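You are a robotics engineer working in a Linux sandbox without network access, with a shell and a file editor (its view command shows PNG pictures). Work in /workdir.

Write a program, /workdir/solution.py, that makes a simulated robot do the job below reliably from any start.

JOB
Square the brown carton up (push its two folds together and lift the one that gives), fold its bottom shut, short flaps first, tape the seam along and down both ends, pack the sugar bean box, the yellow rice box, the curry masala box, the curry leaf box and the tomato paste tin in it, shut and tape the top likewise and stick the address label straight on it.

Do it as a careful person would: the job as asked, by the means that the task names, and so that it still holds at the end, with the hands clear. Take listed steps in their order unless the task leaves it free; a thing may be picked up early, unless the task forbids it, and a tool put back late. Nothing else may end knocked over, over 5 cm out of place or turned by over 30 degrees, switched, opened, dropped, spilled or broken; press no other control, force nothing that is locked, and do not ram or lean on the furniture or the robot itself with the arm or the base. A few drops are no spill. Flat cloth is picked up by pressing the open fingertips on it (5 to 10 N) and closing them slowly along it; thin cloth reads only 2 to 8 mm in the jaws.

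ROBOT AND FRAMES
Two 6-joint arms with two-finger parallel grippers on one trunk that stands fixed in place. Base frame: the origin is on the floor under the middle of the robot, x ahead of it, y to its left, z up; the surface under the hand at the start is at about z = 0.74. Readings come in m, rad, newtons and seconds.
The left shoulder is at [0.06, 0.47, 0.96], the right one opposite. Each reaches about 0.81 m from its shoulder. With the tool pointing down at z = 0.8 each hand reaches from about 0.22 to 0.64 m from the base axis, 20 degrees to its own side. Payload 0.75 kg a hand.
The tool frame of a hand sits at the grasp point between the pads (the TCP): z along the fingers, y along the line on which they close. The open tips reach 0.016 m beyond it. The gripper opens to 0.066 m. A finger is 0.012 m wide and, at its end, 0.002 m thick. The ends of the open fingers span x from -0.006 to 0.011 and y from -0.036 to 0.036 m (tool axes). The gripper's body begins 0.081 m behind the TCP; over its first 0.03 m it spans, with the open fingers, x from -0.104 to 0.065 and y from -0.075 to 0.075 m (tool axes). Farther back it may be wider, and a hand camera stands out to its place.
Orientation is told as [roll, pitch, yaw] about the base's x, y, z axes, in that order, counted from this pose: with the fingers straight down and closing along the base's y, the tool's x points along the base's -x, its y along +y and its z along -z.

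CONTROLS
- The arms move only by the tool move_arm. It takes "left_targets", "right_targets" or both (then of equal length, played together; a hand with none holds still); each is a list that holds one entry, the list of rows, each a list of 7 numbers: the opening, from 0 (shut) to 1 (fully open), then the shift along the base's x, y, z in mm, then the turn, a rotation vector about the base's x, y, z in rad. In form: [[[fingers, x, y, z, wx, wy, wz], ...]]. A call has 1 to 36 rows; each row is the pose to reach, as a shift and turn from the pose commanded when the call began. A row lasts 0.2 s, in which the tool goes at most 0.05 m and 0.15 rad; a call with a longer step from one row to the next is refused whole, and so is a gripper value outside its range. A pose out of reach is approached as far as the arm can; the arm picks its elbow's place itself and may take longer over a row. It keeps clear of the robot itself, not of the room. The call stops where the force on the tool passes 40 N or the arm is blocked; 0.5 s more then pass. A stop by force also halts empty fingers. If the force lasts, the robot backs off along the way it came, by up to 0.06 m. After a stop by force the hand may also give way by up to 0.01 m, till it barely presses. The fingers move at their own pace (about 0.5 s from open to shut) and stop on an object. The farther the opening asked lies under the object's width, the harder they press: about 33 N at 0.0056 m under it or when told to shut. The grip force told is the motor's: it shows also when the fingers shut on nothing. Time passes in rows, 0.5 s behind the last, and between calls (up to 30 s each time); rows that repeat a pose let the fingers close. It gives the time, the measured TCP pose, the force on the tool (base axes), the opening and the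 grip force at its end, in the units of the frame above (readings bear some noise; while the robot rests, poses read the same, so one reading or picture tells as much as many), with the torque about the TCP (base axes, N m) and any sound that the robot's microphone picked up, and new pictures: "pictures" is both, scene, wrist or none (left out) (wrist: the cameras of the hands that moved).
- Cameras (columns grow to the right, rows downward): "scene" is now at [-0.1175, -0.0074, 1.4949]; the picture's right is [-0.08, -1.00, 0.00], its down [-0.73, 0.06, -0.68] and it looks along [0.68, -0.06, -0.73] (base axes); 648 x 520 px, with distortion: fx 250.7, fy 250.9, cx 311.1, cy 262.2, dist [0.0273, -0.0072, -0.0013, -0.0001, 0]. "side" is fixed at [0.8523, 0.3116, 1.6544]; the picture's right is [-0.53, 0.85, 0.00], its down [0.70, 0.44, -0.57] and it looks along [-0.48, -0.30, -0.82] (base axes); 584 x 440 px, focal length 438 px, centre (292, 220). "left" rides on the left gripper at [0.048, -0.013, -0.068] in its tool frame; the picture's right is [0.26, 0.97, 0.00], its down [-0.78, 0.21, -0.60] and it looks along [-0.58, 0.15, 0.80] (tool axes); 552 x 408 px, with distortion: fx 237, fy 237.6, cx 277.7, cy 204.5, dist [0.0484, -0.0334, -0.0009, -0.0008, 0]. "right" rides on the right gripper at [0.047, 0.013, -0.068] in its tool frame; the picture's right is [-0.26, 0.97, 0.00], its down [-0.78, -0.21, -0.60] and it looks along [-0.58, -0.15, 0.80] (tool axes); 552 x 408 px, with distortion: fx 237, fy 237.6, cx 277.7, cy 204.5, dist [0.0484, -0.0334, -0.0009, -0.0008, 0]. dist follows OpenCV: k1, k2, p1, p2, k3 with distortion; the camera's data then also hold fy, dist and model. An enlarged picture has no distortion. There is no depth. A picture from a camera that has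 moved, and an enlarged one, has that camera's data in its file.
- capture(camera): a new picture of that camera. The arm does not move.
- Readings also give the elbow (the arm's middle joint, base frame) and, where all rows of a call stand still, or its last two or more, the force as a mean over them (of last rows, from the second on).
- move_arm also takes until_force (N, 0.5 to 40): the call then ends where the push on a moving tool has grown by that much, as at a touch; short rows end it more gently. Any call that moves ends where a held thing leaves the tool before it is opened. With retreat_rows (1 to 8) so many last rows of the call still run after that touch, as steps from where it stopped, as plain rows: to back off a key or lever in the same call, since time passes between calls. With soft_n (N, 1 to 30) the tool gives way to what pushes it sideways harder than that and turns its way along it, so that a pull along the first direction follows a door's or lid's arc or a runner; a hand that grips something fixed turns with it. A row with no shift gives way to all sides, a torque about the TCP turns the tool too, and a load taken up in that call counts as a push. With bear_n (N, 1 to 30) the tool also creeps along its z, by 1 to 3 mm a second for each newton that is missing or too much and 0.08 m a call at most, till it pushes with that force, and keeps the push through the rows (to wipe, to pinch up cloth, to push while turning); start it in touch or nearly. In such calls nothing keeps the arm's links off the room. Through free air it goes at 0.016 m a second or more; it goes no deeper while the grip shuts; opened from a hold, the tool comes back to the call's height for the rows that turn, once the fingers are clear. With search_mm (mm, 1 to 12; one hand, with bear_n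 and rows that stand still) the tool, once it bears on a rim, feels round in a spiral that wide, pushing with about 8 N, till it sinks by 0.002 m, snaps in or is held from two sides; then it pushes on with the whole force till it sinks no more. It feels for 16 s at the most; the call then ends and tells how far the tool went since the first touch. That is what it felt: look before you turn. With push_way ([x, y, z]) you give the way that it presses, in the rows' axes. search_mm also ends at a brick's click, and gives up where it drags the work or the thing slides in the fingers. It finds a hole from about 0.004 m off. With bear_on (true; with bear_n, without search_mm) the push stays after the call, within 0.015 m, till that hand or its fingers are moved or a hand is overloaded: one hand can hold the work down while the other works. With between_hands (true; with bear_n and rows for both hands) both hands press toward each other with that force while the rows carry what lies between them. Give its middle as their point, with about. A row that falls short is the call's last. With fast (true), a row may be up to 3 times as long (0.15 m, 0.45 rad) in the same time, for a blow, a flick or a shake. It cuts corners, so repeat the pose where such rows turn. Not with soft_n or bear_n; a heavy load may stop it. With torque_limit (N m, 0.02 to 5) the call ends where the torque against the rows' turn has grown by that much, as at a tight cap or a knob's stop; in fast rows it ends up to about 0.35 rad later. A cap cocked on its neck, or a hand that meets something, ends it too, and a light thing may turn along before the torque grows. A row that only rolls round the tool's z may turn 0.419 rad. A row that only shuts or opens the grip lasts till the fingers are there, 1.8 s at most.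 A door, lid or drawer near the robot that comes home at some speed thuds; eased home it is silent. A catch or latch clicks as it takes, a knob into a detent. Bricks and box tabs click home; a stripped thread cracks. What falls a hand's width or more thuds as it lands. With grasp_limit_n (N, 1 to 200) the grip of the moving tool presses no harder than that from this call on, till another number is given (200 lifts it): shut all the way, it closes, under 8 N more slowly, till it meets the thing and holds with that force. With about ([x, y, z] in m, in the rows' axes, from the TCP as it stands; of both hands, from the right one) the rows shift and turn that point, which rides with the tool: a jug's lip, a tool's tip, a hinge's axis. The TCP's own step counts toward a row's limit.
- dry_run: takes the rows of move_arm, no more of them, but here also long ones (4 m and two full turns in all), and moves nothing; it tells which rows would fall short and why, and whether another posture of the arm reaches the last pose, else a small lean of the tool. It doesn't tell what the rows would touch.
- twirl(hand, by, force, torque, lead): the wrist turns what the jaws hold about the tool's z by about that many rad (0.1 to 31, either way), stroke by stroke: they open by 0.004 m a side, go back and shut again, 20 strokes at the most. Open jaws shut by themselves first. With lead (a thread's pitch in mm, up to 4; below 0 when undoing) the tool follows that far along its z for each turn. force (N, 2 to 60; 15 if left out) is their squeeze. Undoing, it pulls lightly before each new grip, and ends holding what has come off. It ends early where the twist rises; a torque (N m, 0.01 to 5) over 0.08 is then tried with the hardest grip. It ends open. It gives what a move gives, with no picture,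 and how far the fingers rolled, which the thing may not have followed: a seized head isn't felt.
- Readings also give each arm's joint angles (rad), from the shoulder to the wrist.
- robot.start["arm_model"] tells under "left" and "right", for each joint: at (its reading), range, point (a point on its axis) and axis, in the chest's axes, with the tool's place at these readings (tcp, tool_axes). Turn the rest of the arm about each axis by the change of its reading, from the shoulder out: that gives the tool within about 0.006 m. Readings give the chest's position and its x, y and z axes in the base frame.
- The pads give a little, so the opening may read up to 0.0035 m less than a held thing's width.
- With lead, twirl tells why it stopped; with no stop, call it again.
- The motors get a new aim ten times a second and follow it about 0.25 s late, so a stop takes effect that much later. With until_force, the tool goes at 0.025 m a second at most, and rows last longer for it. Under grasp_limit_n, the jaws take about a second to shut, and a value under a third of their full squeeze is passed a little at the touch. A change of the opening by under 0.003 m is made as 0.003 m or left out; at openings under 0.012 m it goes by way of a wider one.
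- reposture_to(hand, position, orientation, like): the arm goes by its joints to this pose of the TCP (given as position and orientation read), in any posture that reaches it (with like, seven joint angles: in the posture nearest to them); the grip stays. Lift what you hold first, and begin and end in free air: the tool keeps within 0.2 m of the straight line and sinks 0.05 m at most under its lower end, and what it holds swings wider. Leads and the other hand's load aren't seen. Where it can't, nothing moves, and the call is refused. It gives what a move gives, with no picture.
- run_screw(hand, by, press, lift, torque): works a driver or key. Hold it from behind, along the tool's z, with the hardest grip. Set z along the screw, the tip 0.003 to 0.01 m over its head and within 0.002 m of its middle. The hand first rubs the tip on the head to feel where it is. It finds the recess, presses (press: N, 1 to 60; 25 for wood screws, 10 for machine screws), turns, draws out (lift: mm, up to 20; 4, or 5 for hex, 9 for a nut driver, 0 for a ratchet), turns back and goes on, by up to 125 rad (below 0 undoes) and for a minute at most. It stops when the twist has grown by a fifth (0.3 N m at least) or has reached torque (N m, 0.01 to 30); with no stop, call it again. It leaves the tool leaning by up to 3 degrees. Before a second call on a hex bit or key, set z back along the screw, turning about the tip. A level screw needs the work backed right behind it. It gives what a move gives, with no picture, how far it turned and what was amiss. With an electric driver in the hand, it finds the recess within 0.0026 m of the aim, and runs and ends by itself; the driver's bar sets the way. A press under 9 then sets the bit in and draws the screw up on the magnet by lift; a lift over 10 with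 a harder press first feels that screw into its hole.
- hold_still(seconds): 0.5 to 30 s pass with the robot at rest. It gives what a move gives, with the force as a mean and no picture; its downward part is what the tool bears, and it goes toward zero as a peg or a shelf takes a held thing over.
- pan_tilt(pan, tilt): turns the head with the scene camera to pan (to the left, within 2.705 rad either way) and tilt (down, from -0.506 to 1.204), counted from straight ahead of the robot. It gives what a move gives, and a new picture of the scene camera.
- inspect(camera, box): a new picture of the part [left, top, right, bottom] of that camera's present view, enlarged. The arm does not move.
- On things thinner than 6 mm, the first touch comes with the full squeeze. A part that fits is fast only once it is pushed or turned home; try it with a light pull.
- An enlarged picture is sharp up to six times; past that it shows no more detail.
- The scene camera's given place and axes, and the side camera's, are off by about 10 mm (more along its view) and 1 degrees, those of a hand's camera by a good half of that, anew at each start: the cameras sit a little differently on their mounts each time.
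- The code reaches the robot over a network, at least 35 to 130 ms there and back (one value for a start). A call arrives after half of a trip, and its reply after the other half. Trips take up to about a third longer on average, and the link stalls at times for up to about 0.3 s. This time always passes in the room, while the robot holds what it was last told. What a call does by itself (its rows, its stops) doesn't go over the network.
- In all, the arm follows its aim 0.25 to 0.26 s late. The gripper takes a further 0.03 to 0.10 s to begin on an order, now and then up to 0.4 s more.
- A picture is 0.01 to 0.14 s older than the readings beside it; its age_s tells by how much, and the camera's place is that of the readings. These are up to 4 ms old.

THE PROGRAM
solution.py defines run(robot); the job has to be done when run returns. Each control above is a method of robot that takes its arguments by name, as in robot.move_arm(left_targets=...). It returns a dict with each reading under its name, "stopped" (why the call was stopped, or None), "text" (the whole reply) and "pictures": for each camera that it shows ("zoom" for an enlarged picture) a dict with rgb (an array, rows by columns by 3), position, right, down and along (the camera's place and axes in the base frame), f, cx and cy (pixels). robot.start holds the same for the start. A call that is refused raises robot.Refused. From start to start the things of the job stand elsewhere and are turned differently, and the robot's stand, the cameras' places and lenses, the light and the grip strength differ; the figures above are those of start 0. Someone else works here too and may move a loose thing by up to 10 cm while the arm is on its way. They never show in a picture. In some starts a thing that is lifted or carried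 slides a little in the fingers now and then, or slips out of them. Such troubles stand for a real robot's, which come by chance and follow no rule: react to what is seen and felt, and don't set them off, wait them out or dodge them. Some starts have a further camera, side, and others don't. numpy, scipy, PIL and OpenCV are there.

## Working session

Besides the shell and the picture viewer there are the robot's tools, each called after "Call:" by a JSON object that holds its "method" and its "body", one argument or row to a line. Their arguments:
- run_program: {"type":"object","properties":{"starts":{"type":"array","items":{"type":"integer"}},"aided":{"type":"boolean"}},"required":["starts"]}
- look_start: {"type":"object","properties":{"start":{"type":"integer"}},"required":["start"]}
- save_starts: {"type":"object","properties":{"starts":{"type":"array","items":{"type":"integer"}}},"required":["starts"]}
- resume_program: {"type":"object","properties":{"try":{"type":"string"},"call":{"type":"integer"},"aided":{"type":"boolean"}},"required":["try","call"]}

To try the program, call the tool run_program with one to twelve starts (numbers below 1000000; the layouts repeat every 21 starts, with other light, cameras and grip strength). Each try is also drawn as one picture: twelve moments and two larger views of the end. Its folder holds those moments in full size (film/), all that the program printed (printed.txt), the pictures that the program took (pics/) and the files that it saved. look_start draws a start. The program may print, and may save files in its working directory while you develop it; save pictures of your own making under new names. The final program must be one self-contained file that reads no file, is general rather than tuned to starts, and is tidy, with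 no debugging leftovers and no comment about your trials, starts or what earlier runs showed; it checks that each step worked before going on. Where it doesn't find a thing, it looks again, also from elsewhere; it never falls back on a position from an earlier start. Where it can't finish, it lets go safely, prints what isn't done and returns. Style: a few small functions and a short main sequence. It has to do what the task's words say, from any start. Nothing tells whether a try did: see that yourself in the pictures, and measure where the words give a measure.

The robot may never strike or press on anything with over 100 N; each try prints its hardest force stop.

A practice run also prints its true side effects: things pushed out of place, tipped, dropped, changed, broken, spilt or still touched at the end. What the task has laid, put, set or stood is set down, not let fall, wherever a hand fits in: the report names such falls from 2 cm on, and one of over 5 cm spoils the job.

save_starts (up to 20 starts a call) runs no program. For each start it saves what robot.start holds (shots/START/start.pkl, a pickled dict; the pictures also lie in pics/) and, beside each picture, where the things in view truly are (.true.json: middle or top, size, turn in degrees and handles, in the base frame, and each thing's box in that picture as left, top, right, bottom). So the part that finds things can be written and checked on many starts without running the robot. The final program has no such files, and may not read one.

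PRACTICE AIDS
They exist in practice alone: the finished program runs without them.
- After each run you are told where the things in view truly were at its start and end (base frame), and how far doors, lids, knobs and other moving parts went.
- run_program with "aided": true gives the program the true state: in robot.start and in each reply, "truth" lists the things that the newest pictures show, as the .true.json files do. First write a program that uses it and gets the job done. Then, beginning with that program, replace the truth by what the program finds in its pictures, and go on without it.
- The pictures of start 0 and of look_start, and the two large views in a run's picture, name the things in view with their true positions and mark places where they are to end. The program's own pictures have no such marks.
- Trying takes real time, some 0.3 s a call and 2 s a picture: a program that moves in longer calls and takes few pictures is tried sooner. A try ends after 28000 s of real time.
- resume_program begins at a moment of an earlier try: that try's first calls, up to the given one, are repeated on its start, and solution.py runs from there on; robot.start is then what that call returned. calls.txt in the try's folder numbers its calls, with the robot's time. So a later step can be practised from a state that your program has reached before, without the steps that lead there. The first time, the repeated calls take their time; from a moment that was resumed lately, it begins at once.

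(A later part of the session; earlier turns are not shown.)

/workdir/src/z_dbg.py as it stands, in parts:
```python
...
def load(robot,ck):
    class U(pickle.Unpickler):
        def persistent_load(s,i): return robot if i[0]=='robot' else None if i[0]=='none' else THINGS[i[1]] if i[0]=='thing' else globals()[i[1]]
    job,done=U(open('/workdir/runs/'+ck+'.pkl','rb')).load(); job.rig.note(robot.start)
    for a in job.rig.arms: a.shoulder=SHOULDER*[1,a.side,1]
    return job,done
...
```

```bash
cd /workdir; cat src/e_tape.py src/f_turn.py src/i_main.py src/z_dbg.py
```

```text
# ---------------------------------------------------------------- taping

ROLLER = vec(0.232, -0.036, 0.003)
GUN_WIDTH = 0.022
CARRY = vec(0.2, -0.45, 2.3, 0, 0.5, -2.6)
BEFORE_WALL = (-0.016, -0.04, 3)
ON_FAR_WALL = ((0.016, -0.04, 3), (0.016, -0.012, 3))
ROUND_FAR_EDGE = ((0.011, 0.001, 5), (0.013, 0.007, 8))
ON_SEAM = ((0.02, -0.011, 10), (0.08, -0.011, 10), (0.16, -0.011, 15), (0.24, -0.011, 25))
ROUND_NEAR_EDGE = ((0.256, -0.002, 25), (0.27, -0.004, 30), (0.274, -0.008, 45), (0.266, -0.016, 58), (0.248, -0.016, 58))
ON_NEAR_WALL = ((0.226, -0.018, 58), (0.226, -0.035, 58), (0.226, -0.058, 57),
                (0.228, -0.058, 50), (0.231, -0.058, 44), (0.234, -0.058, 38), (0.238, -0.058, 32))
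OFF_WALL = ((0.29, -0.045, 35), (0.31, 0.03, 50))


class Held:
    """A thing in a hand, with its origin and axes in the tool's."""

    def tool_pose(self, origin, axes):
        R = axes @ self.axes.T
        return origin - R @ self.origin, R


class Gun(Held):
    """The tape gun, for the right hand. Its axes: along the handle, towards the roll, and up as it lies."""

    def __init__(self, rig, eyes):
        self.rig, self.eyes, self.arm = rig, eyes, rig.right
        self.pose = self.home = None

    def seek(self):
        """Find the gun; its home is where someone else last put it."""
        pose = self.eyes.seek('tape gun', find_gun, 0.3, [vec(0.42, -0.36, TABLE)], PLACES)
        if self.home is None or moved(self.pose, pose, 0.05) > 0.025:
            self.home = pose
        self.pose = pose

    @staticmethod
    def roomy(pose):
        """The pose, moved ahead if the leaning hand would have no room between the gun and the robot's stand."""
        return pose + (0.335 - pose[0]) * heading(pose[2]) if pose[0] < 0.32 else pose

    def slide(self, goal):
        """Pinch the handle from above and slide the gun along the table."""
        if moved(self.pose, goal, 0) > 0.01:
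            start, end = ((vec(*pose[:2], TABLE + GUN_LEVEL), about_z(pose[2]) @ DOWN) for pose in (self.pose, goal))
            self.rig.reach(self.arm, [(start[0] + 0.06 * Z, start[1]), start, end], 0.8, height=1.0)
            self.rig.pinch({self.arm: [start]}, GUN_WIDTH)
            self.rig.go(self.arm, *end, speed=0.04)
            let_go(self.rig, self.arm)
            self.pose = goal
            self.seek()
            self.rig.thing('gun')  #D

    def upright(self, box, along, up, lean):
        """The tool pose for a place of the roller, counted from the far end of the seam, and a lean of the handle."""
        axes = rot(box.w, -lean) @ np.column_stack([-Z, -box.m, -box.w])
        return self.tool_pose(box.at(along - 0.122, 0, up + 0.0025) - axes @ ROLLER, axes)

    def roller(self, p, R):
        return p + R @ (self.origin + self.axes @ ROLLER)

    def lag(self, way):
        arm = self.arm
        return (self.roller(arm.aim_p, arm.aim_R) - self.roller(arm.p, arm.R)) @ way

    def lying(self, pose):
        """The hand's pose on the lying gun, and a posture above it from which the wrist can turn the gun upright."""
        origin, axes = vec(*pose[:2], TABLE + GUN_LEVEL), about_z(pose[2])
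        for tilt in (0, 3, -3, 6, -6, 9, -9, 12, -12):
            p, R = self.tool_pose(origin, rot(axes[:, 0], tilt) @ axes)
            q, margin = self.arm.posture([(p + 0.05 * Z, R), (p, R)], lambda q: q[3] + q[5] < 0)
            if margin > 0.07:
                return p, R, q
        raise Failed('the tape gun is out of reach')

    def take(self):
        """Grip the handle leaning, so that it comes to rest against the palm."""
        rig, arm = self.rig, self.arm
        self.seek()
        self.slide(self.roomy(self.pose))
        self.axes = tool(rot(Y, -44) @ -Z, -Y).T
        self.origin = self.axes @ vec(-0.04, 0, 0.006)
        p, R, q = self.lying(self.pose)
        rig.go(arm, grip=0.8)
        rig.assume(arm, CARRY)
        rig.assume(arm, q)
        rig.go(arm, p, R, speed=0.08, free=True)
        seen, support = track_gun(self.eyes.scene(vec(*self.pose[:2], TABLE) + 0.06 * heading(self.pose[2]), 0.2), self.pose)
        log('gun at hand', self.pose, seen, round(support, 2)); rig.thing('gun')  #D
        if support < 0.3 or moved(self.pose, seen, 0.05) > 0.015:
            raise Failed('the tape gun has been moved')
        rig.pinch({arm: [(p, R)]}, GUN_WIDTH)
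        arm.load = (4.0, self.origin + self.axes @ vec(0.11, 0.005, 0))
        rig.shift(arm, 0.05 * Z, speed=0.06)
        rig.sweep(arm, CARRY)
        self.origin, self.axes = rot(Y, -5) @ self.origin, rot(Y, -5) @ self.axes
        if not arm.holds(GUN_WIDTH):
            raise Failed('the tape gun slipped')

    def measure(self):
        """See how the gun has settled in the fingers; gives how much of its outline was found."""
        arm = self.arm

        def held(x):
            return turn(x[3:]) @ self.origin + x[:3], turn(x[3:]) @ self.axes

        def shape(x):
            origin, axes = held(x)
            return [arm.p + (origin + part @ axes.T) @ arm.R.T for part in GUN_RED]

        view = self.eyes.scene(np.concatenate(shape(np.zeros(6))).mean(0), 0.2)
        x, support = fit([view], [view.colour(*RED, value=0.15)], shape, np.zeros(6), vec(0.004, 0.002, 0.004, 0.01, 0.1, 0.01),
                         (0.025, 0.012, 0.006, 0.004))
        dbg_gun(self, view, shape(x), held(x), x, support)  #D
        self.origin, self.axes = held(x)
        return support

    def put_back(self):
        rig, arm, place = self.rig, self.arm, self.roomy(self.home)
        p, R, q = self.lying(place)
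        rig.sweep(arm, CARRY)
        rig.sweep(arm, q)
        rig.go(arm, p + 0.012 * Z, speed=0.06, free=True)
        rig.settle(arm)
        rig.go(arm, p - 0.003 * Z, speed=0.03)
        arm.load, self.pose = NO_LOAD, place
        rig.go(arm, p)
        rig.snap(); rig.thing('gun'); rig.show('down', arm)  #D
        rig.go(arm, grip=0.8, hold=2)
        rig.shift(arm, 0.06 * Z, speed=0.08)
        rig.park(arm)
        self.seek()
        self.slide(self.home)


def roll(gun, box, points, into=0 * X, press=0.0):
    """Take the roller through points, pressing into a face so that the hand is held back by at least so much."""
    rig, arm, deeper = gun.rig, gun.arm, 0.0

    def to(point):
        p, R = gun.upright(box, *point)
        rig.go(arm, p + deeper * into, R, speed=0.04, spin=0.4, hold=1)
        dbg_roll(gun, box, point)  #D

    to(points[0])
    missing = press - gun.lag(into)
    if missing > 0.001:
        deeper = min(missing + 0.001, 0.01)
        to(points[0])
    for point in points[1:]:
        to(point)


def start_tape(rig, box, gun):
    """Roll the tape up the far wall and onto the seam, while the left hand holds the flaps."""
    p, R = gun.upright(box, -0.04, -0.04, 3)
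    rig.sweep(gun.arm, joints_for(gun.arm.side, vec(p[0] - 0.05, p[1] - 0.17, max(p[2] + 0.04, 1.08)), R))
    gun.measure()
    rig.go(gun.arm, *gun.upright(box, -0.04, -0.04, 3), speed=0.1, free=True)
    rig.settle(gun.arm)
    if gun.measure() < 0.3:
        raise Failed('the tape gun does not sit right in the hand')
    rig.sounds = ''
    roll(gun, box, [BEFORE_WALL])
    roll(gun, box, ON_FAR_WALL, box.m, 0.021)
    roll(gun, box, ROUND_FAR_EDGE)
    roll(gun, box, ON_SEAM[:2], -Z, 0.016)
    if 'rip' not in rig.sounds or 'snap' in rig.sounds:
        raise Failed('the tape did not take hold')


def finish_tape(rig, box, gun):
    """Roll the tape along the seam and down the near wall and cut it; the left hand makes way and pins the carton."""
    left = rig.left
    pin, R = by_tip(box.at(-0.03, 0.058, 0.0025), facing(-Z - 0.4 * box.w - 0.1 * box.m, box.m, box.w), 0)
    rig.shift(left, 0.05 * Z, speed=0.06)
    rig.shift(left, 0.2 * box.w + 0.04 * Z)
    rig.glide(left, pin + 0.06 * Z + 0.17 * box.w + 0.08 * box.m, R)
    roll(gun, box, ON_SEAM[1:], -Z, 0.017)
    rig.go(left, pin + 0.03 * Z, free=True)
    rig.go(left, pin - 0.016 * Z, speed=0.05)
    roll(gun, box, ROUND_NEAR_EDGE)
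    torn = 'snap' in rig.sounds
    roll(gun, box, ON_NEAR_WALL, -box.m, 0.016)
    roll(gun, box, OFF_WALL)
    if torn:
        raise Failed('the tape tore')


def leave_seam(rig, box, gun):
    """Lift both hands off the carton and bring the gun round to its side."""
    left, right = rig.arms
    rise = np.clip(box.top[2] + 0.09 - gun.roller(right.aim_p, right.aim_R)[2], 0, 0.09)
    rig.move({left: [(left.aim_p + 0.06 * Z,)], right: [(right.aim_p + rise * Z,)]}, speed=0.08)
    rig.park(left)
    rig.go(right, vec(0.36, -0.28, 1.17), gun.upright(box, 0, 0, 3)[1])


def tape_shows(view, box, end):
    """Whether the wall at one end of the seam (1 near, -1 far) has the tape's stronger colour well down."""
    def saturation(down, *across):
        points = [box.at(end * (LENGTH + CARD) / 2, side * a, -down) for a in across for side in (1, -1)]
        return np.median(sample(view.saturation, view.project(vec(*points))))

    log('tape', end, [round(float(saturation(d, 0.004, 0.012) - saturation(d, 0.05, 0.06)), 2) for d in (0.005, 0.015, 0.025, 0.035, 0.045, 0.055, 0.065)]); dbg_wall(view, box, end)  #D
    return all(saturation(down, 0.004, 0.012) > saturation(down, 0.05, 0.06) + 0.06 for down in (0.015, 0.03))


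def check_tape(job, shape):
    if job.see(shape, (90, 90), (90, 55))[1] < 75:
        raise Failed('the tape does not hold the flaps')
    box = Box(job.carton, RIMS[shape])
    dbg_tape(job, shape)  #D
    far = job.eyes.glance(job.rig.right, box.at(-LENGTH / 2, 0, -0.025), 0.6 * box.m + 0.3 * box.w - 0.8 * Z, 0.2)
    if not tape_shows(job.eyes.scene(box.top, 0.2), box, 1) & tape_shows(far, box, -1):
        raise Failed('the tape does not run down both ends')


def tape_shut(job, shape):
    """Tape the seam that faces up."""
    rig, gun = job.rig, job.gun
    if rig.parked(rig.left):
        fold_long(job, shape)
    box = Box(job.carton, RIMS[shape])
    rig.retry(gun.take, rig.right)
    try:
        start_tape(rig, box, gun)
        finish_tape(rig, box, gun)
    finally:
        with contextlib.suppress(Failed):
            leave_seam(rig, box, gun)
        if rig.right.holds(GUN_WIDTH):
            gun.put_back()
    check_tape(job, shape)


# ---------------------------------------------------------------- turning over

END_POSE = vec(0.405, -0.035, np.radians(170))
PACKING_POSE = vec(0.39, -0.034, WORKING_YAW)


def tip_on_end(job):
    """Hold the upturned carton between the fingertips by its long walls and roll it onto its far end."""
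    rig = job.rig
    job.see(upturned, (90, 90))
    box, press = Box(job.carton, 0), 0.0

    def holding(arm, degrees, clear, gap=0.0):
        t, (x, y, yaw) = np.radians(degrees), box.pose + (END_POSE - box.pose) * degrees / 90
        Q = about_z(yaw - box.pose[2]) @ rot(box.w, degrees)
        middle = vec(x, y, TABLE + clear + 0.136 * np.cos(t) + 0.1235 * np.sin(t))
        tip = middle + Q @ (0.03 * box.m + 0.015 * Z - arm.side * (WIDTH / 2 + CARD + gap - press) * box.w)
        return by_tip(tip, Q @ facing(arm.side * box.w, box.m))

    def carry(*steps, **options):
        """Move both hands; gives how hard they then squeeze."""
        rig.move({arm: [holding(arm, *step) for step in steps] for arm in rig.arms}, **options)
        log('squeeze', round(press, 4), [round(float(arm.lag(arm.side * box.w)), 4) for arm in rig.arms], rig.left.force, rig.right.force)  #D
        return np.mean([arm.lag(arm.side * box.w) for arm in rig.arms])

    steps = [(0, 0.01)] + [(degrees, 0.012) for degrees in range(10, 91, 10)] + [(90, 0)]
    for arm in rig.arms:
        rig.reach(arm, [holding(arm, *step) for step in [(0, 0.03, 0.03), (0, 0)] + steps], 1.0, height=1.02)
    carry((0, 0, 0.012), speed=0.05, free=True)
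    rig.settle(*rig.arms)
    while (squeeze := carry((0, 0), speed=0.03)) < 0.008:
        press += min(0.0095 - squeeze, 0.006)
        if press > 0.025:
            raise Failed('the carton is not between the hands')
    for part in (steps[:4], steps[4:7], steps[7:]):
        press += np.clip(0.009 - carry(*part, speed=0.1, spin=0.5), -0.002, 0.003)
        rig.snap(); rig.ang()  #D
    carry((90, 0, press + 0.025), (90, 0.1, press + 0.04), speed=0.08)
    rig.park()
    job.carton = END_POSE


def set_upright(job):
    """Pinch the long top flaps of the carton that stands on end, roll it onto its bottom and bend those flaps outwards."""
    rig = job.rig
    job.see(on_end)
    box = Box(job.carton, 0)

    def holding(arm, degrees, clear, splay):
        t, (x, y, yaw) = np.radians(degrees), box.pose + (PACKING_POSE - box.pose) * degrees / 90
        Q, out = about_z(yaw - box.pose[2]) @ rot(box.w, degrees), rot(Z, arm.side * splay)
        middle = vec(x, y, TABLE + clear + 0.1235 * np.cos(t) + 0.055 * np.sin(t))
        hinge = 0.0512 * box.m - arm.side * (WIDTH + CARD) / 2 * box.w + 0.028 * Z
        return middle + Q @ (hinge + out @ (0.063 * box.m)), Q @ out @ facing(-box.m - 0.22 * Z, box.w)

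    def carry(steps, speed=0.08):
        rig.move({arm: [holding(arm, *step) for step in steps] for arm in rig.arms}, speed=speed, spin=0.5)
        rig.snap(); rig.ang(); rig.show()  #D

    rolling = [(degrees, 0.01, min(8 + degrees / 3, 28)) for degrees in range(0, 91, 15)] + [(90, 0, 28)]
    splaying = [(90, 0, splay) for splay in np.linspace(37, 65, 4)]
    for arm in rig.arms:
        p, R = holding(arm, 0, 0, 0)
        rig.reach(arm, [(p - 0.05 * R[:, 2], R), (p, R)] + [holding(arm, *step) for step in rolling + splaying], 0.6)
    rig.pinch({arm: [holding(arm, 0, 0, 0)] for arm in rig.arms}, CARD)
    carry(rolling, speed=0.1)
    carry(splaying)
    rig.call('hold_still', seconds=8)
    carry([(90, 0, 50), (90, 0, 35)])
    rig.move({arm: [(None, None, 0.5)] * 3 + [(arm.aim_p - 0.06 * arm.aim_R[:, 2],)] for arm in rig.arms}, speed=0.08)
    rig.park()
    job.carton = PACKING_POSE


# ---------------------------------------------------------------- the job

def get_ready(job):
    job.rig.park()
    calibrate(job.rig, job.eyes)
    job.gun = Gun(job.rig, job.eyes)
    job.bench = Bench(job.rig, job.eyes, job.gun)


STEPS = (('finding the carton', get_ready, 2),
         ('squaring the carton up', square_up, 1),
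         ('standing it up', stand_up, 3),
         ('folding the short bottom flaps', fold_short, 3),
         ('shutting and taping the bottom', lambda job: tape_shut(job, upturned), 3),
         ('tipping the carton on end', tip_on_end, 3),
         ('setting it upright', set_upright, 3),
         ('packing the goods', pack, 1),
         ('shutting the top', fold_top, 2),
         ('taping the top', lambda job: tape_shut(job, closing), 3),
         ('sticking the label on', stick_label, 1))


def run(robot):
    job = Job(robot)
    for done, (_, step, tries) in enumerate(STEPS):
        try:
            job.rig.retry(lambda: step(job), tries=tries)
        except Failed as trouble:
            with contextlib.suppress(Failed, robot.Refused):
                job.rig.withdraw()
            print(f'Stopped: {trouble}. Not done:', ', '.join(name for name, _, _ in STEPS[done:]))
            return
    print('The carton is packed, taped and labelled.')


# ---- development helpers
import pickle, os, traceback, time
np.set_printoptions(precision=4, suppress=True, linewidth=200)
_log=open('log.txt','w',buffering=1); DBG={}; CUR=[None]
def log(*a): print(*a,file=_log)
Rig0=Rig
class Rig(Rig0):
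    n=0; t=0
    def note(s,r):
        s.last=r; s.t=r.get('t',s.t); CUR[0]=s
        if r.get('stopped'): log(f'[{s.n}]  STOP',r['stopped'][:130])
        extra=[l for l in r['text'].split('\n') if not l.startswith(('left_','right_','t:','chest','head','left joints','right joints','stop')) and 'times; it' not in l and l and l!='taken' and not re.fullmatch(r'heard: rip(, rip)*',l)]
        if extra and s.n: log(f'[{s.n}]  text:',str(extra).replace('out of reach, approached as far as the arm can','')[:200])
        return Rig0.note(s,r)
    def call(s,name,**kw):
        s.n+=1
        try: return Rig0.call(s,name,**kw)
        except s.robot.Refused as e: s.n-=1; log(f'[{s.n}] REFUSED',name,str(e)[:150]); raise
    def trouble(s,e): log(f'[{s.n}] TROUBLE',str(e)[:110],*[f'{t.name}:{t.lineno}' for t in traceback.extract_tb(e.__traceback__)[1:] if t.name not in('<lambda>','retry','move','play','go')]); s.show(); s.call('capture',camera='scene'); s.ang()
    def show(s,tag='',*hs):
        for h in hs or s.arms:
            log(f'[{s.n}] {tag} {h.name[0]} p{np.round(h.p,3)} dp{np.round((h.p-h.aim_p)*1000).astype(int)} dR{np.round(np.degrees(rotvec(h.R@h.aim_R.T)),1)} f{np.round(h.force).astype(int)} w{h.width} q{np.round(h.q,1)}')
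    def snap(s,cam='scene'):
        if SNAP: return s.call('capture',camera=cam)
    def ang(s,tag=''):
        sh=lambda n:''.join(w[0] if w!='back' else 'k' for w in n.split()[2:])
        if s.last.get('truth'): log(f'[{s.n}]',tag,' '.join(sorted(f"{sh(t['name'])}={t['now']:.0f}" for t in s.last.get('truth',[]) if 'now' in t)),*[(t['centre'],t['yaw'],t['tilt']) for t in s.last.get('truth',[]) if t['name']=='brown carton'])
    def truth(s,name): return next((t for t in s.last.get('truth') or [] if name in t['name']),None)
    def thing(s,name):
        t=s.truth(name)
        if t: log(f'[{s.n}]',name,[t.get(k) for k in ('centre','yaw','tilt')])
    def keep(s,view,tag,**kw):
        d={k:v for k,v in view.__dict__.items() if k not in('hue','saturation','value','robot')}; d['rgb']=np.uint8(d['rgb'].round())
        pickle.dump(dict(view=d,white=JOB[0].eyes.white,truth=s.last.get('truth'),**kw),open(f'v{s.n:03d}_{tag}.pkl','wb'))
JOB=[None]; THINGS={t.name:t for t in (*GOODS,HANDLE,LABEL)}
def save(job,done):
    class P(pickle.Pickler):
        def persistent_id(s,o):
            if o is job.rig.robot: return ('robot',)
            if o is job.rig.last or isinstance(o,np.ndarray) and o.size>1e5: return ('none',)
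            if isinstance(o,Thing): return ('thing',o.name)
            if isinstance(o,type) and globals().get(o.__name__) is o: return ('cls',o.__name__)
    with open(f'ck{job.rig.n}.pkl','wb') as f: P(f).dump((job,done))
    log('checkpoint',job.rig.n,STEPS[done][0],round(job.rig.t),f'cpu {time.process_time():.0f}')
def load(robot,ck):
    class U(pickle.Unpickler):
        def persistent_load(s,i): return robot if i[0]=='robot' else None if i[0]=='none' else THINGS[i[1]] if i[0]=='thing' else globals()[i[1]]
    job,done=U(open('/workdir/runs/'+ck+'.pkl','rb')).load(); job.rig.note(robot.start)
    for a in job.rig.arms: a.shoulder=SHOULDER*[1,a.side,1]
    return job,done
def draw(v,name,parts=None,mask=None):
    im=np.clip(v.rgb*1.2,0,255).astype(np.uint8)[...,::-1].copy()
    if mask is not None: cv2.drawContours(im,cv2.findContours(np.uint8(mask),cv2.RETR_LIST,cv2.CHAIN_APPROX_NONE)[0],-1,(0,255,0),1)
    if parts is not None:
        for p in v.project(outline(v,parts)[0]@np.concatenate(parts)): cv2.circle(im,tuple(int(a) for a in p),1,(255,0,255),-1)
    cv2.imwrite(f'{name}{CUR[0].n:03d}.png',im)
def unfold(v,box,W=.0005):
    a=np.arange(-.09,.09,W); ims=[]
    for kind,r in (('top',np.arange(-.122,.122,W)),('near',np.arange(0,-.1,-W))):
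        A,B=np.meshgrid(a,r)
        P=box.top-A[...,None]*box.w+(B[...,None]*box.m+.0025*Z if kind=='top' else (B[...,None]+.0025)*Z+.122*box.m)
        im=np.clip(sample(v.rgb,v.project(P))*1.5,0,255).astype(np.uint8)[...,::-1].copy()
        for k in range(0,len(r),int(round(.01/W))): im[k,:8]=255
        im[0]=(0,255,0); ims.append(im)
    return np.vstack(ims)
def dbg_fit(view,shape,x,score,start):
    draw(view,'fit',shape(x)); CUR[0].keep(view,'box',x=x,shape=shape.__name__); log('see',shape.__name__,x[:2].round(4),np.degrees(x[2:]).round(1),round(score,2),start if any(start) else '')
def dbg_gun(g,view,parts,held,x,support):
    draw(view,'gun',parts); a=g.arm; g.rig.keep(view,'gun',p=a.p,R=a.R,origin=g.origin,axes=g.axes); log('gun',(x[:3]*1000).round(1),np.degrees(x[3:]).round(1),round(support,2))
def dbg_roll(gun,box,pt):
    B=np.array([box.m,box.w,Z]); r=gun.arm
    log(' ',gun.rig.n,pt,(B@(r.p+r.R@(gun.origin+gun.axes@ROLLER)-box.at(pt[0]-.122,0,pt[1]+.0025))*1000).round(),(B@r.force).round(),'r'*gun.rig.last['text'].count('rip'+'')if 0 else 'r'*' '.join(re.findall('heard.*',gun.rig.last['text'])).count('rip'))
def dbg_tape(job,shape):
    box=Box(job.carton,RIMS[shape]); v=job.eyes.scene(box.top,.2); job.rig.keep(v,'tape',x=job.carton,rim=RIMS[shape]); cv2.imwrite(f'tape{job.rig.n:03d}.png',unfold(v,box))
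def dbg_wall(v,box,end):
    A,B=np.meshgrid(np.arange(-.09,.09,.001),np.arange(.02,-.11,-.001)); P=box.top-end*A[...,None]*box.w+np.minimum(B,0)[...,None]*Z+end*(.122-np.maximum(B,0))[...,None]*box.m
    im=sample(v.rgb,v.project(P)); im=np.clip(im*130/np.median(im[30:100]),0,255).astype(np.uint8)[...,::-1].copy(); im[20::10,:6]=255; im[20,::3]=(0,255,0); cv2.imwrite(f'wall{CUR[0].n:03d}{"nf"[end<0]}.png',im)
def dbg_held(rig,arm,thing,held=None):
    if held is not None: DBG['held']=held.mean(0)
    if SNAP and rig.robot.start.get('truth'):
        v=JOB[0].eyes.hand(arm); rig.keep(v,'held',name=thing.name,p=arm.p,R=arm.R,held=DBG['held']); t=rig.truth(thing.name)
        if t: log('   in hand',(((vec(*t['centre'])-arm.p)@arm.R-DBG['held'])*1000).round(),t['yaw'],t['tilt'],arm.width)
def dbg_packed(job):
    rig=job.rig; rig.call('capture',camera='scene'); box=Box(job.carton,FLOOR)
    log(*[(t['name'][:12],((vec(*t['centre'])-box.top)@np.c_[box.m,box.w,Z]).round(3),t['yaw'],t['tilt']) for t in rig.last.get('truth') or [] if t['name'] in [g.name for g in GOODS]])
def dbg_label(job,box,pose):
    log('label at',None if pose is None else (((vec(*pose[:2],0)-box.top)@np.c_[box.m,box.w]).round(4),round(np.degrees(wrap(pose[2]-box.pose[2],np.pi)),1)),round(getattr(LABEL,'dbg',0),2)); job.rig.thing('label'); dbg_tape(job,closing)
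def go(robot,ck=None,until=99):
    if isinstance(ck,dict): ck=min(ck,key=lambda k:abs(ck[k]-robot.start['t']))
    job,done=load(robot,ck) if ck else (Job(robot),-1); JOB[0]=job
    for k,(name,step,tries) in enumerate(STEPS):
        if done<k<=until:
            try: job.rig.retry(lambda:step(job),tries=tries)
            except Failed as e:
                log('FAILED',name,e); print('FAILED',name,e); return job
            save(job,k)
    log('DONE'); return job
```

```bash
cd /workdir; cat src/c_eyes.py src/g_pack.py
```

```text
# ---------------------------------------------------------------- looking

SPOT = vec(0.362, -0.045, TABLE)
PLACES = [vec(x, y, TABLE) for y in (0.36, 0.12, -0.36, -0.12) for x in (0.33, 0.56)]


class Eyes:
    """The cameras, with their true places as far as they are known."""

    def __init__(self, rig):
        self.rig = rig
        self.whole = View(rig.robot.start['pictures']['scene'])
        self.white = {'scene': table_colour([self.whole])}
        self.fix = {name: np.zeros(6) for name in ('scene', 'left', 'right')}
        self.mount = {}
        for arm in rig.arms:
            view = View(rig.robot.start['pictures'][arm.name])
            self.mount[arm.name] = (arm.read_R.T @ (view.position - arm.read_p), arm.read_R.T @ view.axes)

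    def on_head(self, view, fix):
        return view.placed(view.position + fix[:3], turn(fix[3:]) @ view.axes)

    def on_hand(self, view, name, p, R, fix):
        position, axes = self.mount[name]
        return view.placed(p + R @ (position + fix[:3]), R @ turn(fix[3:]) @ axes)

    def scene(self, at=SPOT, half=0.3):
        """The scene camera's view, enlarged to so many metres either side of a point."""
        whole = self.on_head(self.whole, self.fix['scene'])
        middle, reach = whole.project(at), half * whole.scale(at) * whole.size / whole.size[0]
        box = np.r_[np.maximum(middle - reach, 0), np.minimum(middle + reach, whole.size)]
        view = View(self.rig.call('inspect', camera='scene', box=[int(b) for b in box])['pictures']['zoom'])
        return self.on_head(view, self.fix['scene']).balance(self.white['scene'])

    def hand(self, arm):
        view = View(self.rig.call('capture', camera=arm.name)['pictures'][arm.name])
        view = self.on_hand(view, arm.name, arm.p, arm.R, self.fix[arm.name])
        return view.balance(self.white[arm.name]) if arm.name in self.white else view

    def aimed(self, arm, target, along, distance, up):
        """The tool pose at which the hand's camera looks at a point."""
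        position, axes = self.mount[arm.name]
        R = tool(along, -up) @ axes.T
        return target - distance * unit(along) - R @ position, R

    def glance(self, arm, at, along, distance):
        """A place as a hand sees it."""
        self.rig.sweep(arm, joints_for(arm.side, *self.aimed(arm, at, along, distance, arm.outward(at))))
        view = self.hand(arm)
        self.rig.park(arm)
        return view

    def from_above(self, at):
        """A place as the nearer free hand sees it, beyond its fingers."""
        arm = min(self.rig.arms, key=lambda arm: (not self.rig.parked(arm), arm.side * (at[1] + 0.05)))
        out = arm.outward(at)
        lean = np.interp((at - arm.shoulder) @ out, (0.2, 0.5), (-0.35, 0.2))
        return self.glance(arm, at - 0.08 * out, lean * out - Z, 0.4)

    def seek(self, name, find, half, *stages):
        """What find(view, place) gives first, looking at each stage's places from the head and then from a hand."""
        for places in stages:
            for look, at in itertools.product((lambda at: self.scene(at, half), self.from_above), places):
                found = find(look(at), at)
                if found is not None:
                    return found
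        raise Failed(f'the {name} was not found')


def survey(rig, eyes, arm, middle, dice, count=12):
    """Pictures of the flat carton from varied postures of one arm, each with its joint readings."""
    postures = []
    for _ in range(20000):
        along = heading(dice.uniform(0, 2 * np.pi)) * dice.uniform(0, 1.3) - Z
        p, R = eyes.aimed(arm, middle + vec(*dice.uniform(-0.05, 0.05, 2), 0), along, dice.uniform(0.27, 0.38), dice.randn(3))
        q = joints_for(arm.side, p, R)
        if len(postures) >= count / 2:
            q = wrap(q * [1, 1, 1, 1, -1, 1] + [0, 0, 0, np.pi, 0, np.pi])
        if arm.margin(q) > 0.15 and all(0.15 < at[0] < 0.52 and at[1] * arm.side < 0.15 and at[2] > 0.95
                                        for at in (p, p - 0.2 * R[:, 2])):
            postures.append(q)
        if len(postures) == count:
            break
    shots = []
    while postures:
        q = postures.pop(int(np.argmin([norm(q - arm.q) for q in postures])))
        try:
            rig.reposture(arm, q)
        except rig.robot.Refused:
            continue
        shots.append((eyes.hand(arm), arm, arm.q - arm.offset))
    rig.park(arm)
    white = eyes.white.setdefault(arm.name, table_colour([view for view, _, _ in shots]))
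    return [(view.balance(white), arm, q) for view, arm, q in shots]


def locate_flat(eyes, guess=None):
    """The flat carton's pose, and the view that shows it."""
    guess = find_flat(eyes.scene(half=0.5)) if guess is None else guess
    view = eyes.scene(vec(*guess[:2], TABLE), 0.3)
    return fit([view], [card_mask(view)], flat, guess, vec(0.03, 0.03, 0.1), (0.05, 0.03, 0.015, 0.008, 0.004))[0], view


def still_flat(eyes, pose):
    """Whether the flat carton still lies at a pose."""
    seen, view = locate_flat(eyes, pose)
    log('still flat', round(moved(pose, seen, 0.2), 4), round(agreement(view, card_mask(view), flat(seen)), 2))  #D
    return moved(pose, seen, 0.2) < 0.005 and agreement(view, card_mask(view), flat(seen)) > 0.6


def moved(before, after, reach):
    """How far a thing that reaches so far from its middle has moved between two poses."""
    return norm(vec(*(after - before)[:2], reach * wrap(after[2] - before[2])))


def calibrate(rig, eyes):
    """Find the joints' and cameras' true zero from views of the flat carton."""
    dice = np.random.RandomState(0)
    for _ in range(3):
        pose, scene = locate_flat(eyes)
        shots = [shot for arm in rig.arms for shot in survey(rig, eyes, arm, vec(*pose[:2], TABLE), dice)]
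        if not still_flat(eyes, pose):
            continue

        def place(x):
            fix = dict(zip(rig.arms, x[9:].reshape(2, 12)))
            return [eyes.on_head(scene, x[3:9])] + [
                eyes.on_hand(view, arm.name, *chain(arm.side, q + fix[arm][:6])[:2], fix[arm][6:]) for view, arm, q in shots]

        views = [scene] + [view for view, _, _ in shots]
        spread = np.r_[0.03, 0.03, 0.1, [0.012] * 3, [0.02] * 3, ([0.04] * 6 + [0.005] * 3 + [0.008] * 3) * 2]
        x, support = fit(views, [card_mask(v) for v in views], flat, np.r_[pose, np.zeros(30)],
                         spread, (0.08, 0.05, 0.03, 0.015, 0.008, 0.004, 0.003), place)
        log('calibration', round(support, 2), len(shots), x[:3])  #D
        if support > 0.5:
            eyes.fix['scene'] = x[3:9]
            for arm, fix in zip(rig.arms, x[9:].reshape(2, 12)):
                arm.rezero(fix[:6])
                eyes.fix[arm.name] = fix[6:]
            return rig.park()
    raise Failed('the flat carton was not seen well enough')


def fit_carton(view, shape, guesses):
    """The numbers of a shape of the carton that suit a view best, or None if it has another shape."""
    mask, best = card_mask(view), (0.66, None)
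    for dyaw, dx, dy in itertools.product((0, 0.4, -0.4), (0, 0.07, -0.07), (0, 0.07, -0.07)):
        for guess in guesses:
            shift, spread = vec([dx, dy, dyaw, 0, 0], [0.03, 0.03, 0.15, 0.3, 0.3])[:, :len(guess)]
            x = fit([view], [mask], shape, guess + shift, spread, (0.06, 0.03, 0.015, 0.008, 0.004))[0]
            best = max(best, (agreement(view, mask, shape(x)), x), key=lambda b: b[0])
        if best[0] > 0.79:
            break
    dbg_fit(view, shape, x if best[1] is None else best[1], best[0], (dyaw, dx, dy))  #D
    return best[1]


class Box:
    """Where the standing carton is: the middle of its rim, and its axes towards the near end (m) and the left side (w)."""

    def __init__(self, pose, height):
        self.pose, self.top = pose[:3], vec(*pose[:2], TABLE + height)
        self.m = heading(pose[2])
        self.w = np.cross(self.m, Z)

    def at(self, along, across=0.0, up=0.0):
        return self.top + along * self.m + across * self.w + up * Z


class Job:
    """The robot, and what it knows of the things of the job."""

    def __init__(self, robot):
        self.rig = Rig(robot)
        self.eyes = Eyes(self.rig)
        self.carton = self.bench = self.gun = None

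    def see(self, shape, *angles, near=None):
        """Find the carton in a shape, trying each given set of its angles (degrees); gives the angles found."""
        near = self.carton[:3] if near is None else near
        guesses = [np.r_[near, np.radians(degrees)] for degrees in angles or [()]]
        self.carton = self.eyes.seek('carton in the expected shape', lambda view, _: fit_carton(view, shape, guesses), 0.3,
                                     [np.concatenate(shape(guesses[0])).mean(0)])
        self.rig.ang()  #D
        return np.degrees(self.carton[3:])


# ---------------------------------------------------------------- packing

HAND = np.concatenate([lattice((-0.035, 0.035), (-0.075, 0.075), (-0.105, -0.07)),
                       lattice((-0.104, -0.04), (-0.022, 0.022), (-0.13, -0.081)),
                       lattice((0.035, 0.065), (-0.025, 0.025), (-0.1, -0.06)),
                       lattice((-0.035, 0.035), (-0.035, 0.035), (-0.22, -0.11), step=0.03)])
FEEDER = [block((-0.036, 0.085), (-0.06, 0.06), (0, 0.075)), block((-0.057, 0), (-0.038, 0.038), (0.073, 0.077))]
GUN = [block((-0.066, 0.07), (-0.012, 0.012), (0, 0.044)), block((0.06, 0.245), (-0.048, -0.005), (0, 0.055))] + [
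    block((-0.055, 0.055), (-0.023, 0.023), (0, 0.054)) @ rot(Z, a) + vec(0.124, 0.027, 0) for a in (0, 45, 90, 135)]
WORKING_PLACE = np.array([solid((0.33, 0.25, 0.1), vec(0.354, -0.024, WORKING_YAW)), solid((0.26, 0.29, 0.1), vec(0.32, -0.025, 0))])
FLOOR = 0.0075
SLOTS = {SUGAR: (0.058, -0.005, 0, 0), RICE: (-0.012, -0.008, 0, 0.011), MASALA: (0.06, -0.003, 0.042, 0),
         LEAF: (-0.01, 0.026, 0.042, 0.014), TIN: (-0.012, -0.046, 0.042, 0.016)}


def hand_points(opening):
    """Points that fill the hand, in its tool axes."""
    fingers = [block((-0.001 - 0.4 * d, 0.005, 0.011 + 0.2 * d), (opening / 2, opening / 2 + 0.003 + 0.4 * d), (TIP - d,))
               for d in np.arange(0, 0.08, 0.007)]
    return np.concatenate([HAND] + [finger * [1, side, 1] for finger in fingers for side in (1, -1)])


def filling(thing, pose):
    """Points that fill a thing on the table."""
    length, width, height = thing.size
    if thing.round:
        return drum(*pose[:2], width / 2, TABLE + np.linspace(0, height, 4))
    return on_table([lattice((-length / 2, length / 2), (-width / 2, width / 2), (0, height))], pose)[0]


def clearance(points, solids):
    """Least distance of points from blocks; below zero inside one."""
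    edges = solids[:, [4, 2, 1]] - solids[:, :1]
    size = np.linalg.norm(edges, axis=2)
    out = np.abs((points - solids.mean(1)[:, None]) @ (edges / size[..., None]).transpose(0, 2, 1)) - size[:, None] / 2
    return (np.linalg.norm(np.maximum(out, 0), axis=2) + np.minimum(out.max(2), 0)).min()


def free_way(arm, options, solids, opening, first):
    """(room, poses) of a way down to one of the options: (cost, position, axes, held points in the tool's axes)."""
    hand = hand_points(opening)
    slopes = [0 * X] + [s * heading(a) for s in (0.15, 0.4) for a in np.arange(8) * np.pi / 4]

    def room_at(p, R, points):
        return clearance(p + points @ R.T, solids) if arm.margin(joints_for(arm.side, p, R)) > 0.07 else -1

    ranked = sorted(((min(room_at(p, R, hand), 0.01), cost, p, R, held) for cost, p, R, held in options), key=lambda o: o[1] - o[0])
    best = (-0.02, -1, None)
    for room, cost, p, R, held in ranked[:20]:
        start, points = p - first * R[:, 2], np.r_[hand, held]
        inward = np.cross(arm.outward(p), Z)
        for lean, slope in itertools.product((0, 12, 24), slopes):
            way, least = [], room
            for t in np.linspace(0, 1, 13)[1:]:
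                if least - cost > best[0] + 0.0005:
                    way.append((start + t * (0.975 - start[2]) * (Z + slope), rot(inward, lean * t) @ R))
                    least = min(least, room_at(*way[-1], points))
            if least - cost > best[0] + 0.0005:
                best = (least - cost, least, [way[-1], (start, R), (p, R)])
    return best[1:]


def leaning(yaw, tilt, roll):
    """Tool axes closing across a heading, leant by tilt towards the heading and rolled about it."""
    a = heading(yaw)
    return rot(a, roll) @ tool(-Z - np.tan(np.radians(tilt)) * a, np.cross(a, Z))


def plan_grasp(rig, thing, pose, solids):
    """(room, way down, arm) for the better hand."""
    options, points = [], filling(thing, pose)
    for yaw, tilt, roll, off in itertools.product(pose[2] + np.radians(range(0, 360, 30 if thing.round else 180)), (10, 2, 18, 26),
                                                  range(-24, 25, 6), (0,) if thing.round else (0, 0.012, -0.012)):
        level = max(0.45 * thing.size[2], 0.004 + 0.036 * np.sin(np.radians(abs(roll))))
        p, R = by_tip(vec(*pose[:2], TABLE + level) + off * heading(yaw), leaning(yaw, tilt, roll))
        options.append((0.0001 * abs(tilt - 10) + 0.00001 * roll ** 2 + 0.2 * abs(off), p, R, (points - p) @ R))
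    return max(((*free_way(arm, options, solids, JAWS, 0.55 * thing.size[2] + 0.011), arm) for arm in rig.arms), key=lambda plan: plan[0])


def plan_drop(arm, thing, held, slot, box, solids):
    """(room, way down) to set a held thing crosswise on a point in the carton."""
    options = []
    for way, tilt, roll, off in itertools.product((1, -1), (-4, 3, 10, 17), range(-20, 21, 4), (0, 0.005, -0.005, 0.01, -0.01)):
        R = leaning(box.pose[2] + way * np.pi / 2, tilt, roll)
        points = held @ R.T
        p = slot + off * box.w - vec(*points.mean(0)[:2], points[:, 2].min())
        options.append((0.3 * (np.ptp(points[:, 2]) - thing.size[2]) + 0.3 * abs(off), p, R, held))
    return free_way(arm, options, solids, min(thing.size[1] + 0.01, JAWS), 0)


class Bench:
    """What lies on the table besides the carton, and the moves that carry the goods."""

    def __init__(self, rig, eyes, gun):
        self.rig, self.eyes, self.gun = rig, eyes, gun
        self.goods, self.label = {}, vec(0.58, 0.28, 0)

    def look(self):
        self.gun.seek()
        self.seek_label()
        for thing in GOODS:
            self.seek(thing)

    def seek_label(self):
        self.label = self.eyes.seek(LABEL.name, find_label, 0.25, [vec(*self.label[:2], TABLE + FEEDER_TOP)], PLACES)

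    def seek(self, thing):
        last = [vec(*self.goods[thing][:2], TABLE)] if thing in self.goods else []
        self.goods[thing] = self.eyes.seek(thing.name, thing.find, 0.25, last, PLACES)
        return self.goods[thing]

    def solids(self, parts, without):
        return np.array([*parts, STAND, *on_table(FEEDER, self.label), *on_table(GUN, self.gun.pose),
                         *(solid(thing.size, pose) for thing, pose in self.goods.items() if thing is not without)])

    def pick(self, thing, parts):
        """Take a thing off the table; gives the arm, the way it took, and the thing's points in the tool's axes."""
        rig, pose = self.rig, self.seek(thing)
        room, way, arm = plan_grasp(rig, thing, pose, self.solids(parts, thing))
        log(thing.name, pose, arm.name, round(room, 4))  #D
        if room < 0.001:
            raise Failed(f'there is no room to grip the {thing.name}')
        rig.go(arm, grip=1.0, grasp_limit_n=200)
        rig.sweep(arm, joints_for(arm.side, *way[0]))
        rig.go(arm, *way[1], speed=0.1, free=True)
        view = self.eyes.hand(arm)
        seen = thing.track(view, pose)
        rig.keep(view, 'hand', pose=pose, name=thing.name); log('  seen', seen, round(thing.dbg, 2)); rig.thing(thing.name)  #D
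        if seen is None or moved(pose, seen, 0.06) > 0.012:
            rig.go(arm, *way[0])
            raise Failed(f'the {thing.name} was not where it had been seen')
        spin = about_z(seen[2] - pose[2])
        way = [(vec(*seen[:2], 0) + spin @ (p - vec(*pose[:2], 0)), spin @ R) for p, R in way]
        rig.go(arm, *way[1], speed=0.05)
        rig.settle(arm)
        rig.go(arm, *way[2], speed=0.05)
        rig.show('down', arm)  #D
        if arm.lag(-Z) < 0.007:
            rig.go(arm, grip=0, hold=5, grasp_limit_n=12)
        held = (filling(thing, seen) - arm.p) @ arm.R
        if not arm.holds(thing.size[1]):
            rig.move({arm: [(None, None, 1.0)] * 3 + way[1::-1]}, grasp_limit_n=200)
            raise Failed(f'the {thing.name} was not gripped')
        rig.move({arm: way[1::-1]}, speed=0.1)
        dbg_held(rig, arm, thing, held)  #D
        return arm, way, held

    def lay(self, arm, thing, way, slide=0 * X):
        """Set the held thing down by a way, after sliding it along just above its place."""
        rig, (p, R) = self.rig, way[-1]
        rig.sweep(arm, joints_for(arm.side, *way[0]))
        dbg_held(rig, arm, thing)  #D
        if not arm.holds(thing.size[1]):
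            raise Failed(f'the {thing.name} slipped')
        rig.go(arm, p + 0.007 * Z, R, speed=0.08, free=True)
        rig.settle(arm)
        rig.move({arm: [(p + slide + 0.005 * Z,), (p + slide - 0.001 * Z,)]}, speed=0.03)
        rig.show('set', arm); dbg_held(rig, arm, thing)  #D
        if not arm.holds(thing.size[1]) or arm.lag(-Z) > 0.02:
            raise Failed(f'the {thing.name} did not get to its place')
        rig.go(arm, grip=min((thing.size[1] + 0.009) / JAWS, 1), hold=3, grasp_limit_n=200)
        rig.move({arm: [(p + slide + 0.03 * Z,), way[0]]}, speed=0.08)
        rig.park(arm)

    def set_aside(self, thing, parts, needed):
        """Move a thing to free room on the table, out of the blocks of room that are needed."""
        arm, way, held = self.pick(thing, parts)
        pose, (p, R), solids = self.goods[thing], way[-1], self.solids(needed, thing)
        points = p + np.r_[hand_points(JAWS), held] @ R.T
        outermost = max(-arm.side * at[1] for at in (*self.goods.values(), self.gun.pose - 0.12 * Y))
        shifts = [vec(x - pose[0], -arm.side * y - pose[1], 0)
                  for x in np.arange(0.3, 0.6, 0.02) for y in np.arange(0.2, max(outermost + 0.02, 0.43), 0.02)]
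        shift = max((d for d in shifts if all(arm.margin(joints_for(arm.side, p + d + up * Z, R)) > 0.1 for up in (0, 0.2))),
                    key=lambda d: min(clearance(points + d, solids), 0.03) - 0.02 * norm(d), default=0 * X)
        self.lay(arm, thing, [(p + shift + 0.2 * Z, R), (p + shift, R)])
        self.goods[thing] = pose + shift


def put_in(job, thing):
    bench, (along, across, up, slide) = job.bench, SLOTS[thing]
    job.see(opened, (-35, -35))
    box, parts = Box(job.carton, FLOOR), opened(job.carton)
    arm, way_back, held = bench.pick(thing, parts)
    room, way = plan_drop(arm, thing, held, box.at(along, across, up), box, np.array(parts))
    log('drop', round(room, 4))  #D
    try:
        if room < -0.003:
            raise Failed(f'there is no room to put the {thing.name} in')
        bench.lay(arm, thing, way, slide * box.m)
    except Failed:
        if arm.holds(thing.size[1]):
            job.rig.shift(arm, max(way_back[0][0][2] - arm.p[2], 0) * Z, speed=0.08)
            bench.lay(arm, thing, way_back)
        raise
    del bench.goods[thing]


def pack(job):
    for thing in GOODS:
        job.rig.retry(lambda: put_in(job, thing), tries=5)
    dbg_packed(job)  #D
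```

```bash
cd /workdir; cat tmp/s.py; cat tmp/ck.py; for s in 25 27 31 38; do echo == $s; grep -E "pitch|see tube|TROUBLE|FAILED|checkpoint" runs/080_start$s/log.txt | cut -c1-200 | head -12; done; echo; grep -h -B1 "^pitch" runs/07*/log.txt | grep -v "^--" | grep pitch | sort | uniq -c | sort -rn | head -30
```

```text
# offline prelude for the src build
import json,sys,glob,pickle,os
src=''.join(open(f).read() for f in sorted(glob.glob('/workdir/src/[a-y]_*.py')))
exec('\n'.join(l for l in src.split('\n') if not l.endswith('#D')))
np.set_printoptions(precision=3,suppress=True,linewidth=200)
def loadv(f,cam=None):
    d=pickle.load(open(f,'rb')); v=View.__new__(View); v.__dict__.update(d['view']); v.rgb=np.float32(v.rgb)
    cam=cam or 'scene'; d['v']=v.balance(d['white'][cam]); return d
def picview(f):
    c=json.load(open(f[:-4]+'.json')); c=c.get('camera',c) if isinstance(c.get('camera'),dict) else c
    return View(dict(c,rgb=cv2.imread(f)[...,::-1]))
def bgr(v,g=1.2): return np.clip(v.rgb*g,0,255).astype(np.uint8)[...,::-1].copy()
def dots(im,v,parts,col=(255,0,255)):
    for p in v.project(outline(v,parts)[0]@np.concatenate(parts)): cv2.circle(im,tuple(int(a) for a in p),1,col,-1)
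    return im
def tile(ims,cols,W=420,names=None):
    H=int(W*.8); out=[]
    for i,im in enumerate(ims):
        k=min(W/im.shape[1],H/im.shape[0]); im=cv2.resize(im,None,fx=k,fy=k,interpolation=cv2.INTER_AREA); c=np.zeros((H,W,3),np.uint8); c[:im.shape[0],:im.shape[1]]=im[:H,:W]
        if names: cv2.putText(c,str(names[i]),(3,14),0,.45,(0,255,255),1)
        out.append(c)
    while len(out)%cols: out.append(out[0]*0)
    cv2.imwrite('/workdir/tmp/m.png',np.vstack([np.hstack(out[i:i+cols]) for i in range(0,len(out),cols)]))
def truth(n):
    T={t['name']:t for f in glob.glob(f'/workdir/shots/{n}/pics/*.true.json') for t in json.load(open(f))['things']}
    t=T['brown carton back wall']; a=unit(t['axis']); yaw=np.arctan2(a[0],-a[1]); yaw=wrap(yaw+np.pi/2,np.pi)-np.pi/2; u=heading(yaw)
    T['flat']=np.r_[vec(*t['centre'][:2])-.085*u[:2],yaw]
    return T
def fake_arm(side,q=None):
    a=Arm('right' if side>0 else 'left',side); a.q=joints_for(side,PARKED*[1,side,1],DOWN) if q is None else q; a.aim_at(a.q); a.p,a.R=a.aim_p,a.aim_R; return a
def fake_gun():
    g=Gun.__new__(Gun); g.arm=fake_arm(1); g.axes=tool(rot(Y,-44)@-Z,-Y).T; g.origin=g.axes@vec(-.04,0,.006); g.origin,g.axes=rot(Y,-5)@g.origin,rot(Y,-5)@g.axes; return g
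exec(open('/workdir/tmp/s.py').read())
class Dummy: pass
def loadck(ck):
    class U(pickle.Unpickler):
        def persistent_load(s,i): return None if i[0] in('robot','none') else {t.name:t for t in (*GOODS,HANDLE,LABEL)}[i[1]] if i[0]=='thing' else globals()[i[1]]
    return U(open('/workdir/runs/'+ck+'.pkl','rb')).load()[0]
def first_ck(run):
    fs=sorted(glob.glob(f'/workdir/runs/{run}/ck*.pkl'),key=lambda f:int(f.split('ck')[-1][:-4]))
    return loadck(fs[0][14:-4]) if fs else None
def flat_pose(run):
    l=[l for l in open(f'/workdir/runs/{run}/log.txt') if l.startswith('calibration')][-1]
    return vec(*map(float,l[l.index('[')+1:l.index(']')].split()))
RUNS={n:f'074_start{n}' for n in (0,3,4,7,8,9,10,11,12,13,14)}; RUNS.update({n:f'070_start{n}' for n in (1,2,5,6)})
_l=loadck
def loadck(ck):
    j=_l(ck)
    for a in j.rig.arms: a.shoulder=SHOULDER*[1,a.side,1]
    return j
== 25
checkpoint 57 finding the carton 72 cpu 5
see tube [0.388  0.0191] [-77.7] 0.93 
checkpoint 117 squaring the carton up 167 cpu 8
see tube [0.388  0.0188] [-77.6] 0.93 
pitch 8 -0.02 0.14
[118] TROUBLE the left hand cannot reach [0.19 0.1  0.86] stand_up:1184 reach:386
see tube [0.388 0.019] [-77.7] 0.93 
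pitch 8 -0.02 0.13
[120] TROUBLE the left hand cannot reach [0.19 0.1  0.86] stand_up:1184 reach:386
see tube [0.388  0.0189] [-77.6] 0.93 
pitch 8 -0.02 0.14
[122] TROUBLE the left hand cannot reach [0.19 0.1  0.86] stand_up:1184 reach:386
== 27
checkpoint 57 finding the carton 68 cpu 5
see tube [ 0.3783 -0.0743] [-82.6] 0.93 
checkpoint 107 squaring the carton up 140 cpu 8
see tube [ 0.3783 -0.0744] [-82.5] 0.93 
pitch 8 -0.02 -0.03
[108] TROUBLE the left hand cannot reach [0.19 0.02 0.86] stand_up:1184 reach:386
see tube [ 0.3783 -0.0742] [-82.6] 0.91 
pitch 8 -0.02 -0.03
[110] TROUBLE the left hand cannot reach [0.19 0.02 0.86] stand_up:1184 reach:386
see tube [ 0.3782 -0.0742] [-82.5] 0.91 
pitch 8 -0.02 -0.03
[112] TROUBLE the left hand cannot reach [0.19 0.02 0.86] stand_up:1184 reach:386
== 31
checkpoint 57 finding the carton 65 cpu 5
see tube [0.3684 0.0079] [-88.8] 0.89 
checkpoint 117 squaring the carton up 152 cpu 8
see tube [0.3685 0.0077] [-88.7] 0.89 
pitch 8 -0.05 -0.03
[118] TROUBLE the left hand cannot reach [0.19 0.13 0.86] stand_up:1184 reach:386
see tube [0.3685 0.0079] [-88.7] 0.89 
pitch 8 -0.05 -0.03
[120] TROUBLE the left hand cannot reach [0.19 0.13 0.86] stand_up:1184 reach:386
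see tube [0.3685 0.0078] [-88.7] 0.89 
pitch 8 -0.05 -0.03
[122] TROUBLE the left hand cannot reach [0.19 0.13 0.86] stand_up:1184 reach:386
== 38
checkpoint 57 finding the carton 70 cpu 5
see tube [0.3456 0.0554] [-88.4] 0.93 
checkpoint 130 squaring the carton up 211 cpu 8
see tube [0.3456 0.0555] [-88.4] 0.95 
pitch 8 -0.17 -0.09
[131] TROUBLE the left hand cannot reach [0.17 0.17 0.86] stand_up:1184 reach:386
see tube [0.3456 0.0555] [-88.4] 0.93 
pitch 8 -0.17 -0.09
[133] TROUBLE the left hand cannot reach [0.17 0.17 0.86] stand_up:1184 reach:386
see tube [0.3456 0.0555] [-88.3] 0.95 
pitch 8 -0.17 -0.09
[135] TROUBLE the left hand cannot reach [0.17 0.17 0.86] stand_up:1184 reach:386

      1 pitch 33 0.21 0.27
      1 pitch 33 0.2 0.23
      1 pitch 33 0.17 0.24
      1 pitch 33 0.14 0.17
      1 pitch 33 0.12 0.2
      1 pitch 26 0.21 0.32
      1 pitch 26 0.17 0.27
      1 pitch 26 0.17 0.24
      1 pitch 26 0.13 0.23
      1 pitch 20 0.24 0.36
      1 pitch 20 0.23 0.35
```

```bash
cd /workdir; python3 - <<'E'
import pickle,glob
f=sorted(glob.glob('shots/*/start.pkl'))[0]
s=pickle.load(open(f,'rb'))
for n in ('left','right'):
    m=s['arm_model'][n]
    print(n, type(m))
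    js=m['joints'] if isinstance(m,dict) and 'joints' in m else m
    for j in js: print(j)
E
```

```text
left <class 'dict'>
at
range
point
axis
slides
tcp
tool_axes
right <class 'dict'>
at
range
point
axis
slides
tcp
tool_axes
```

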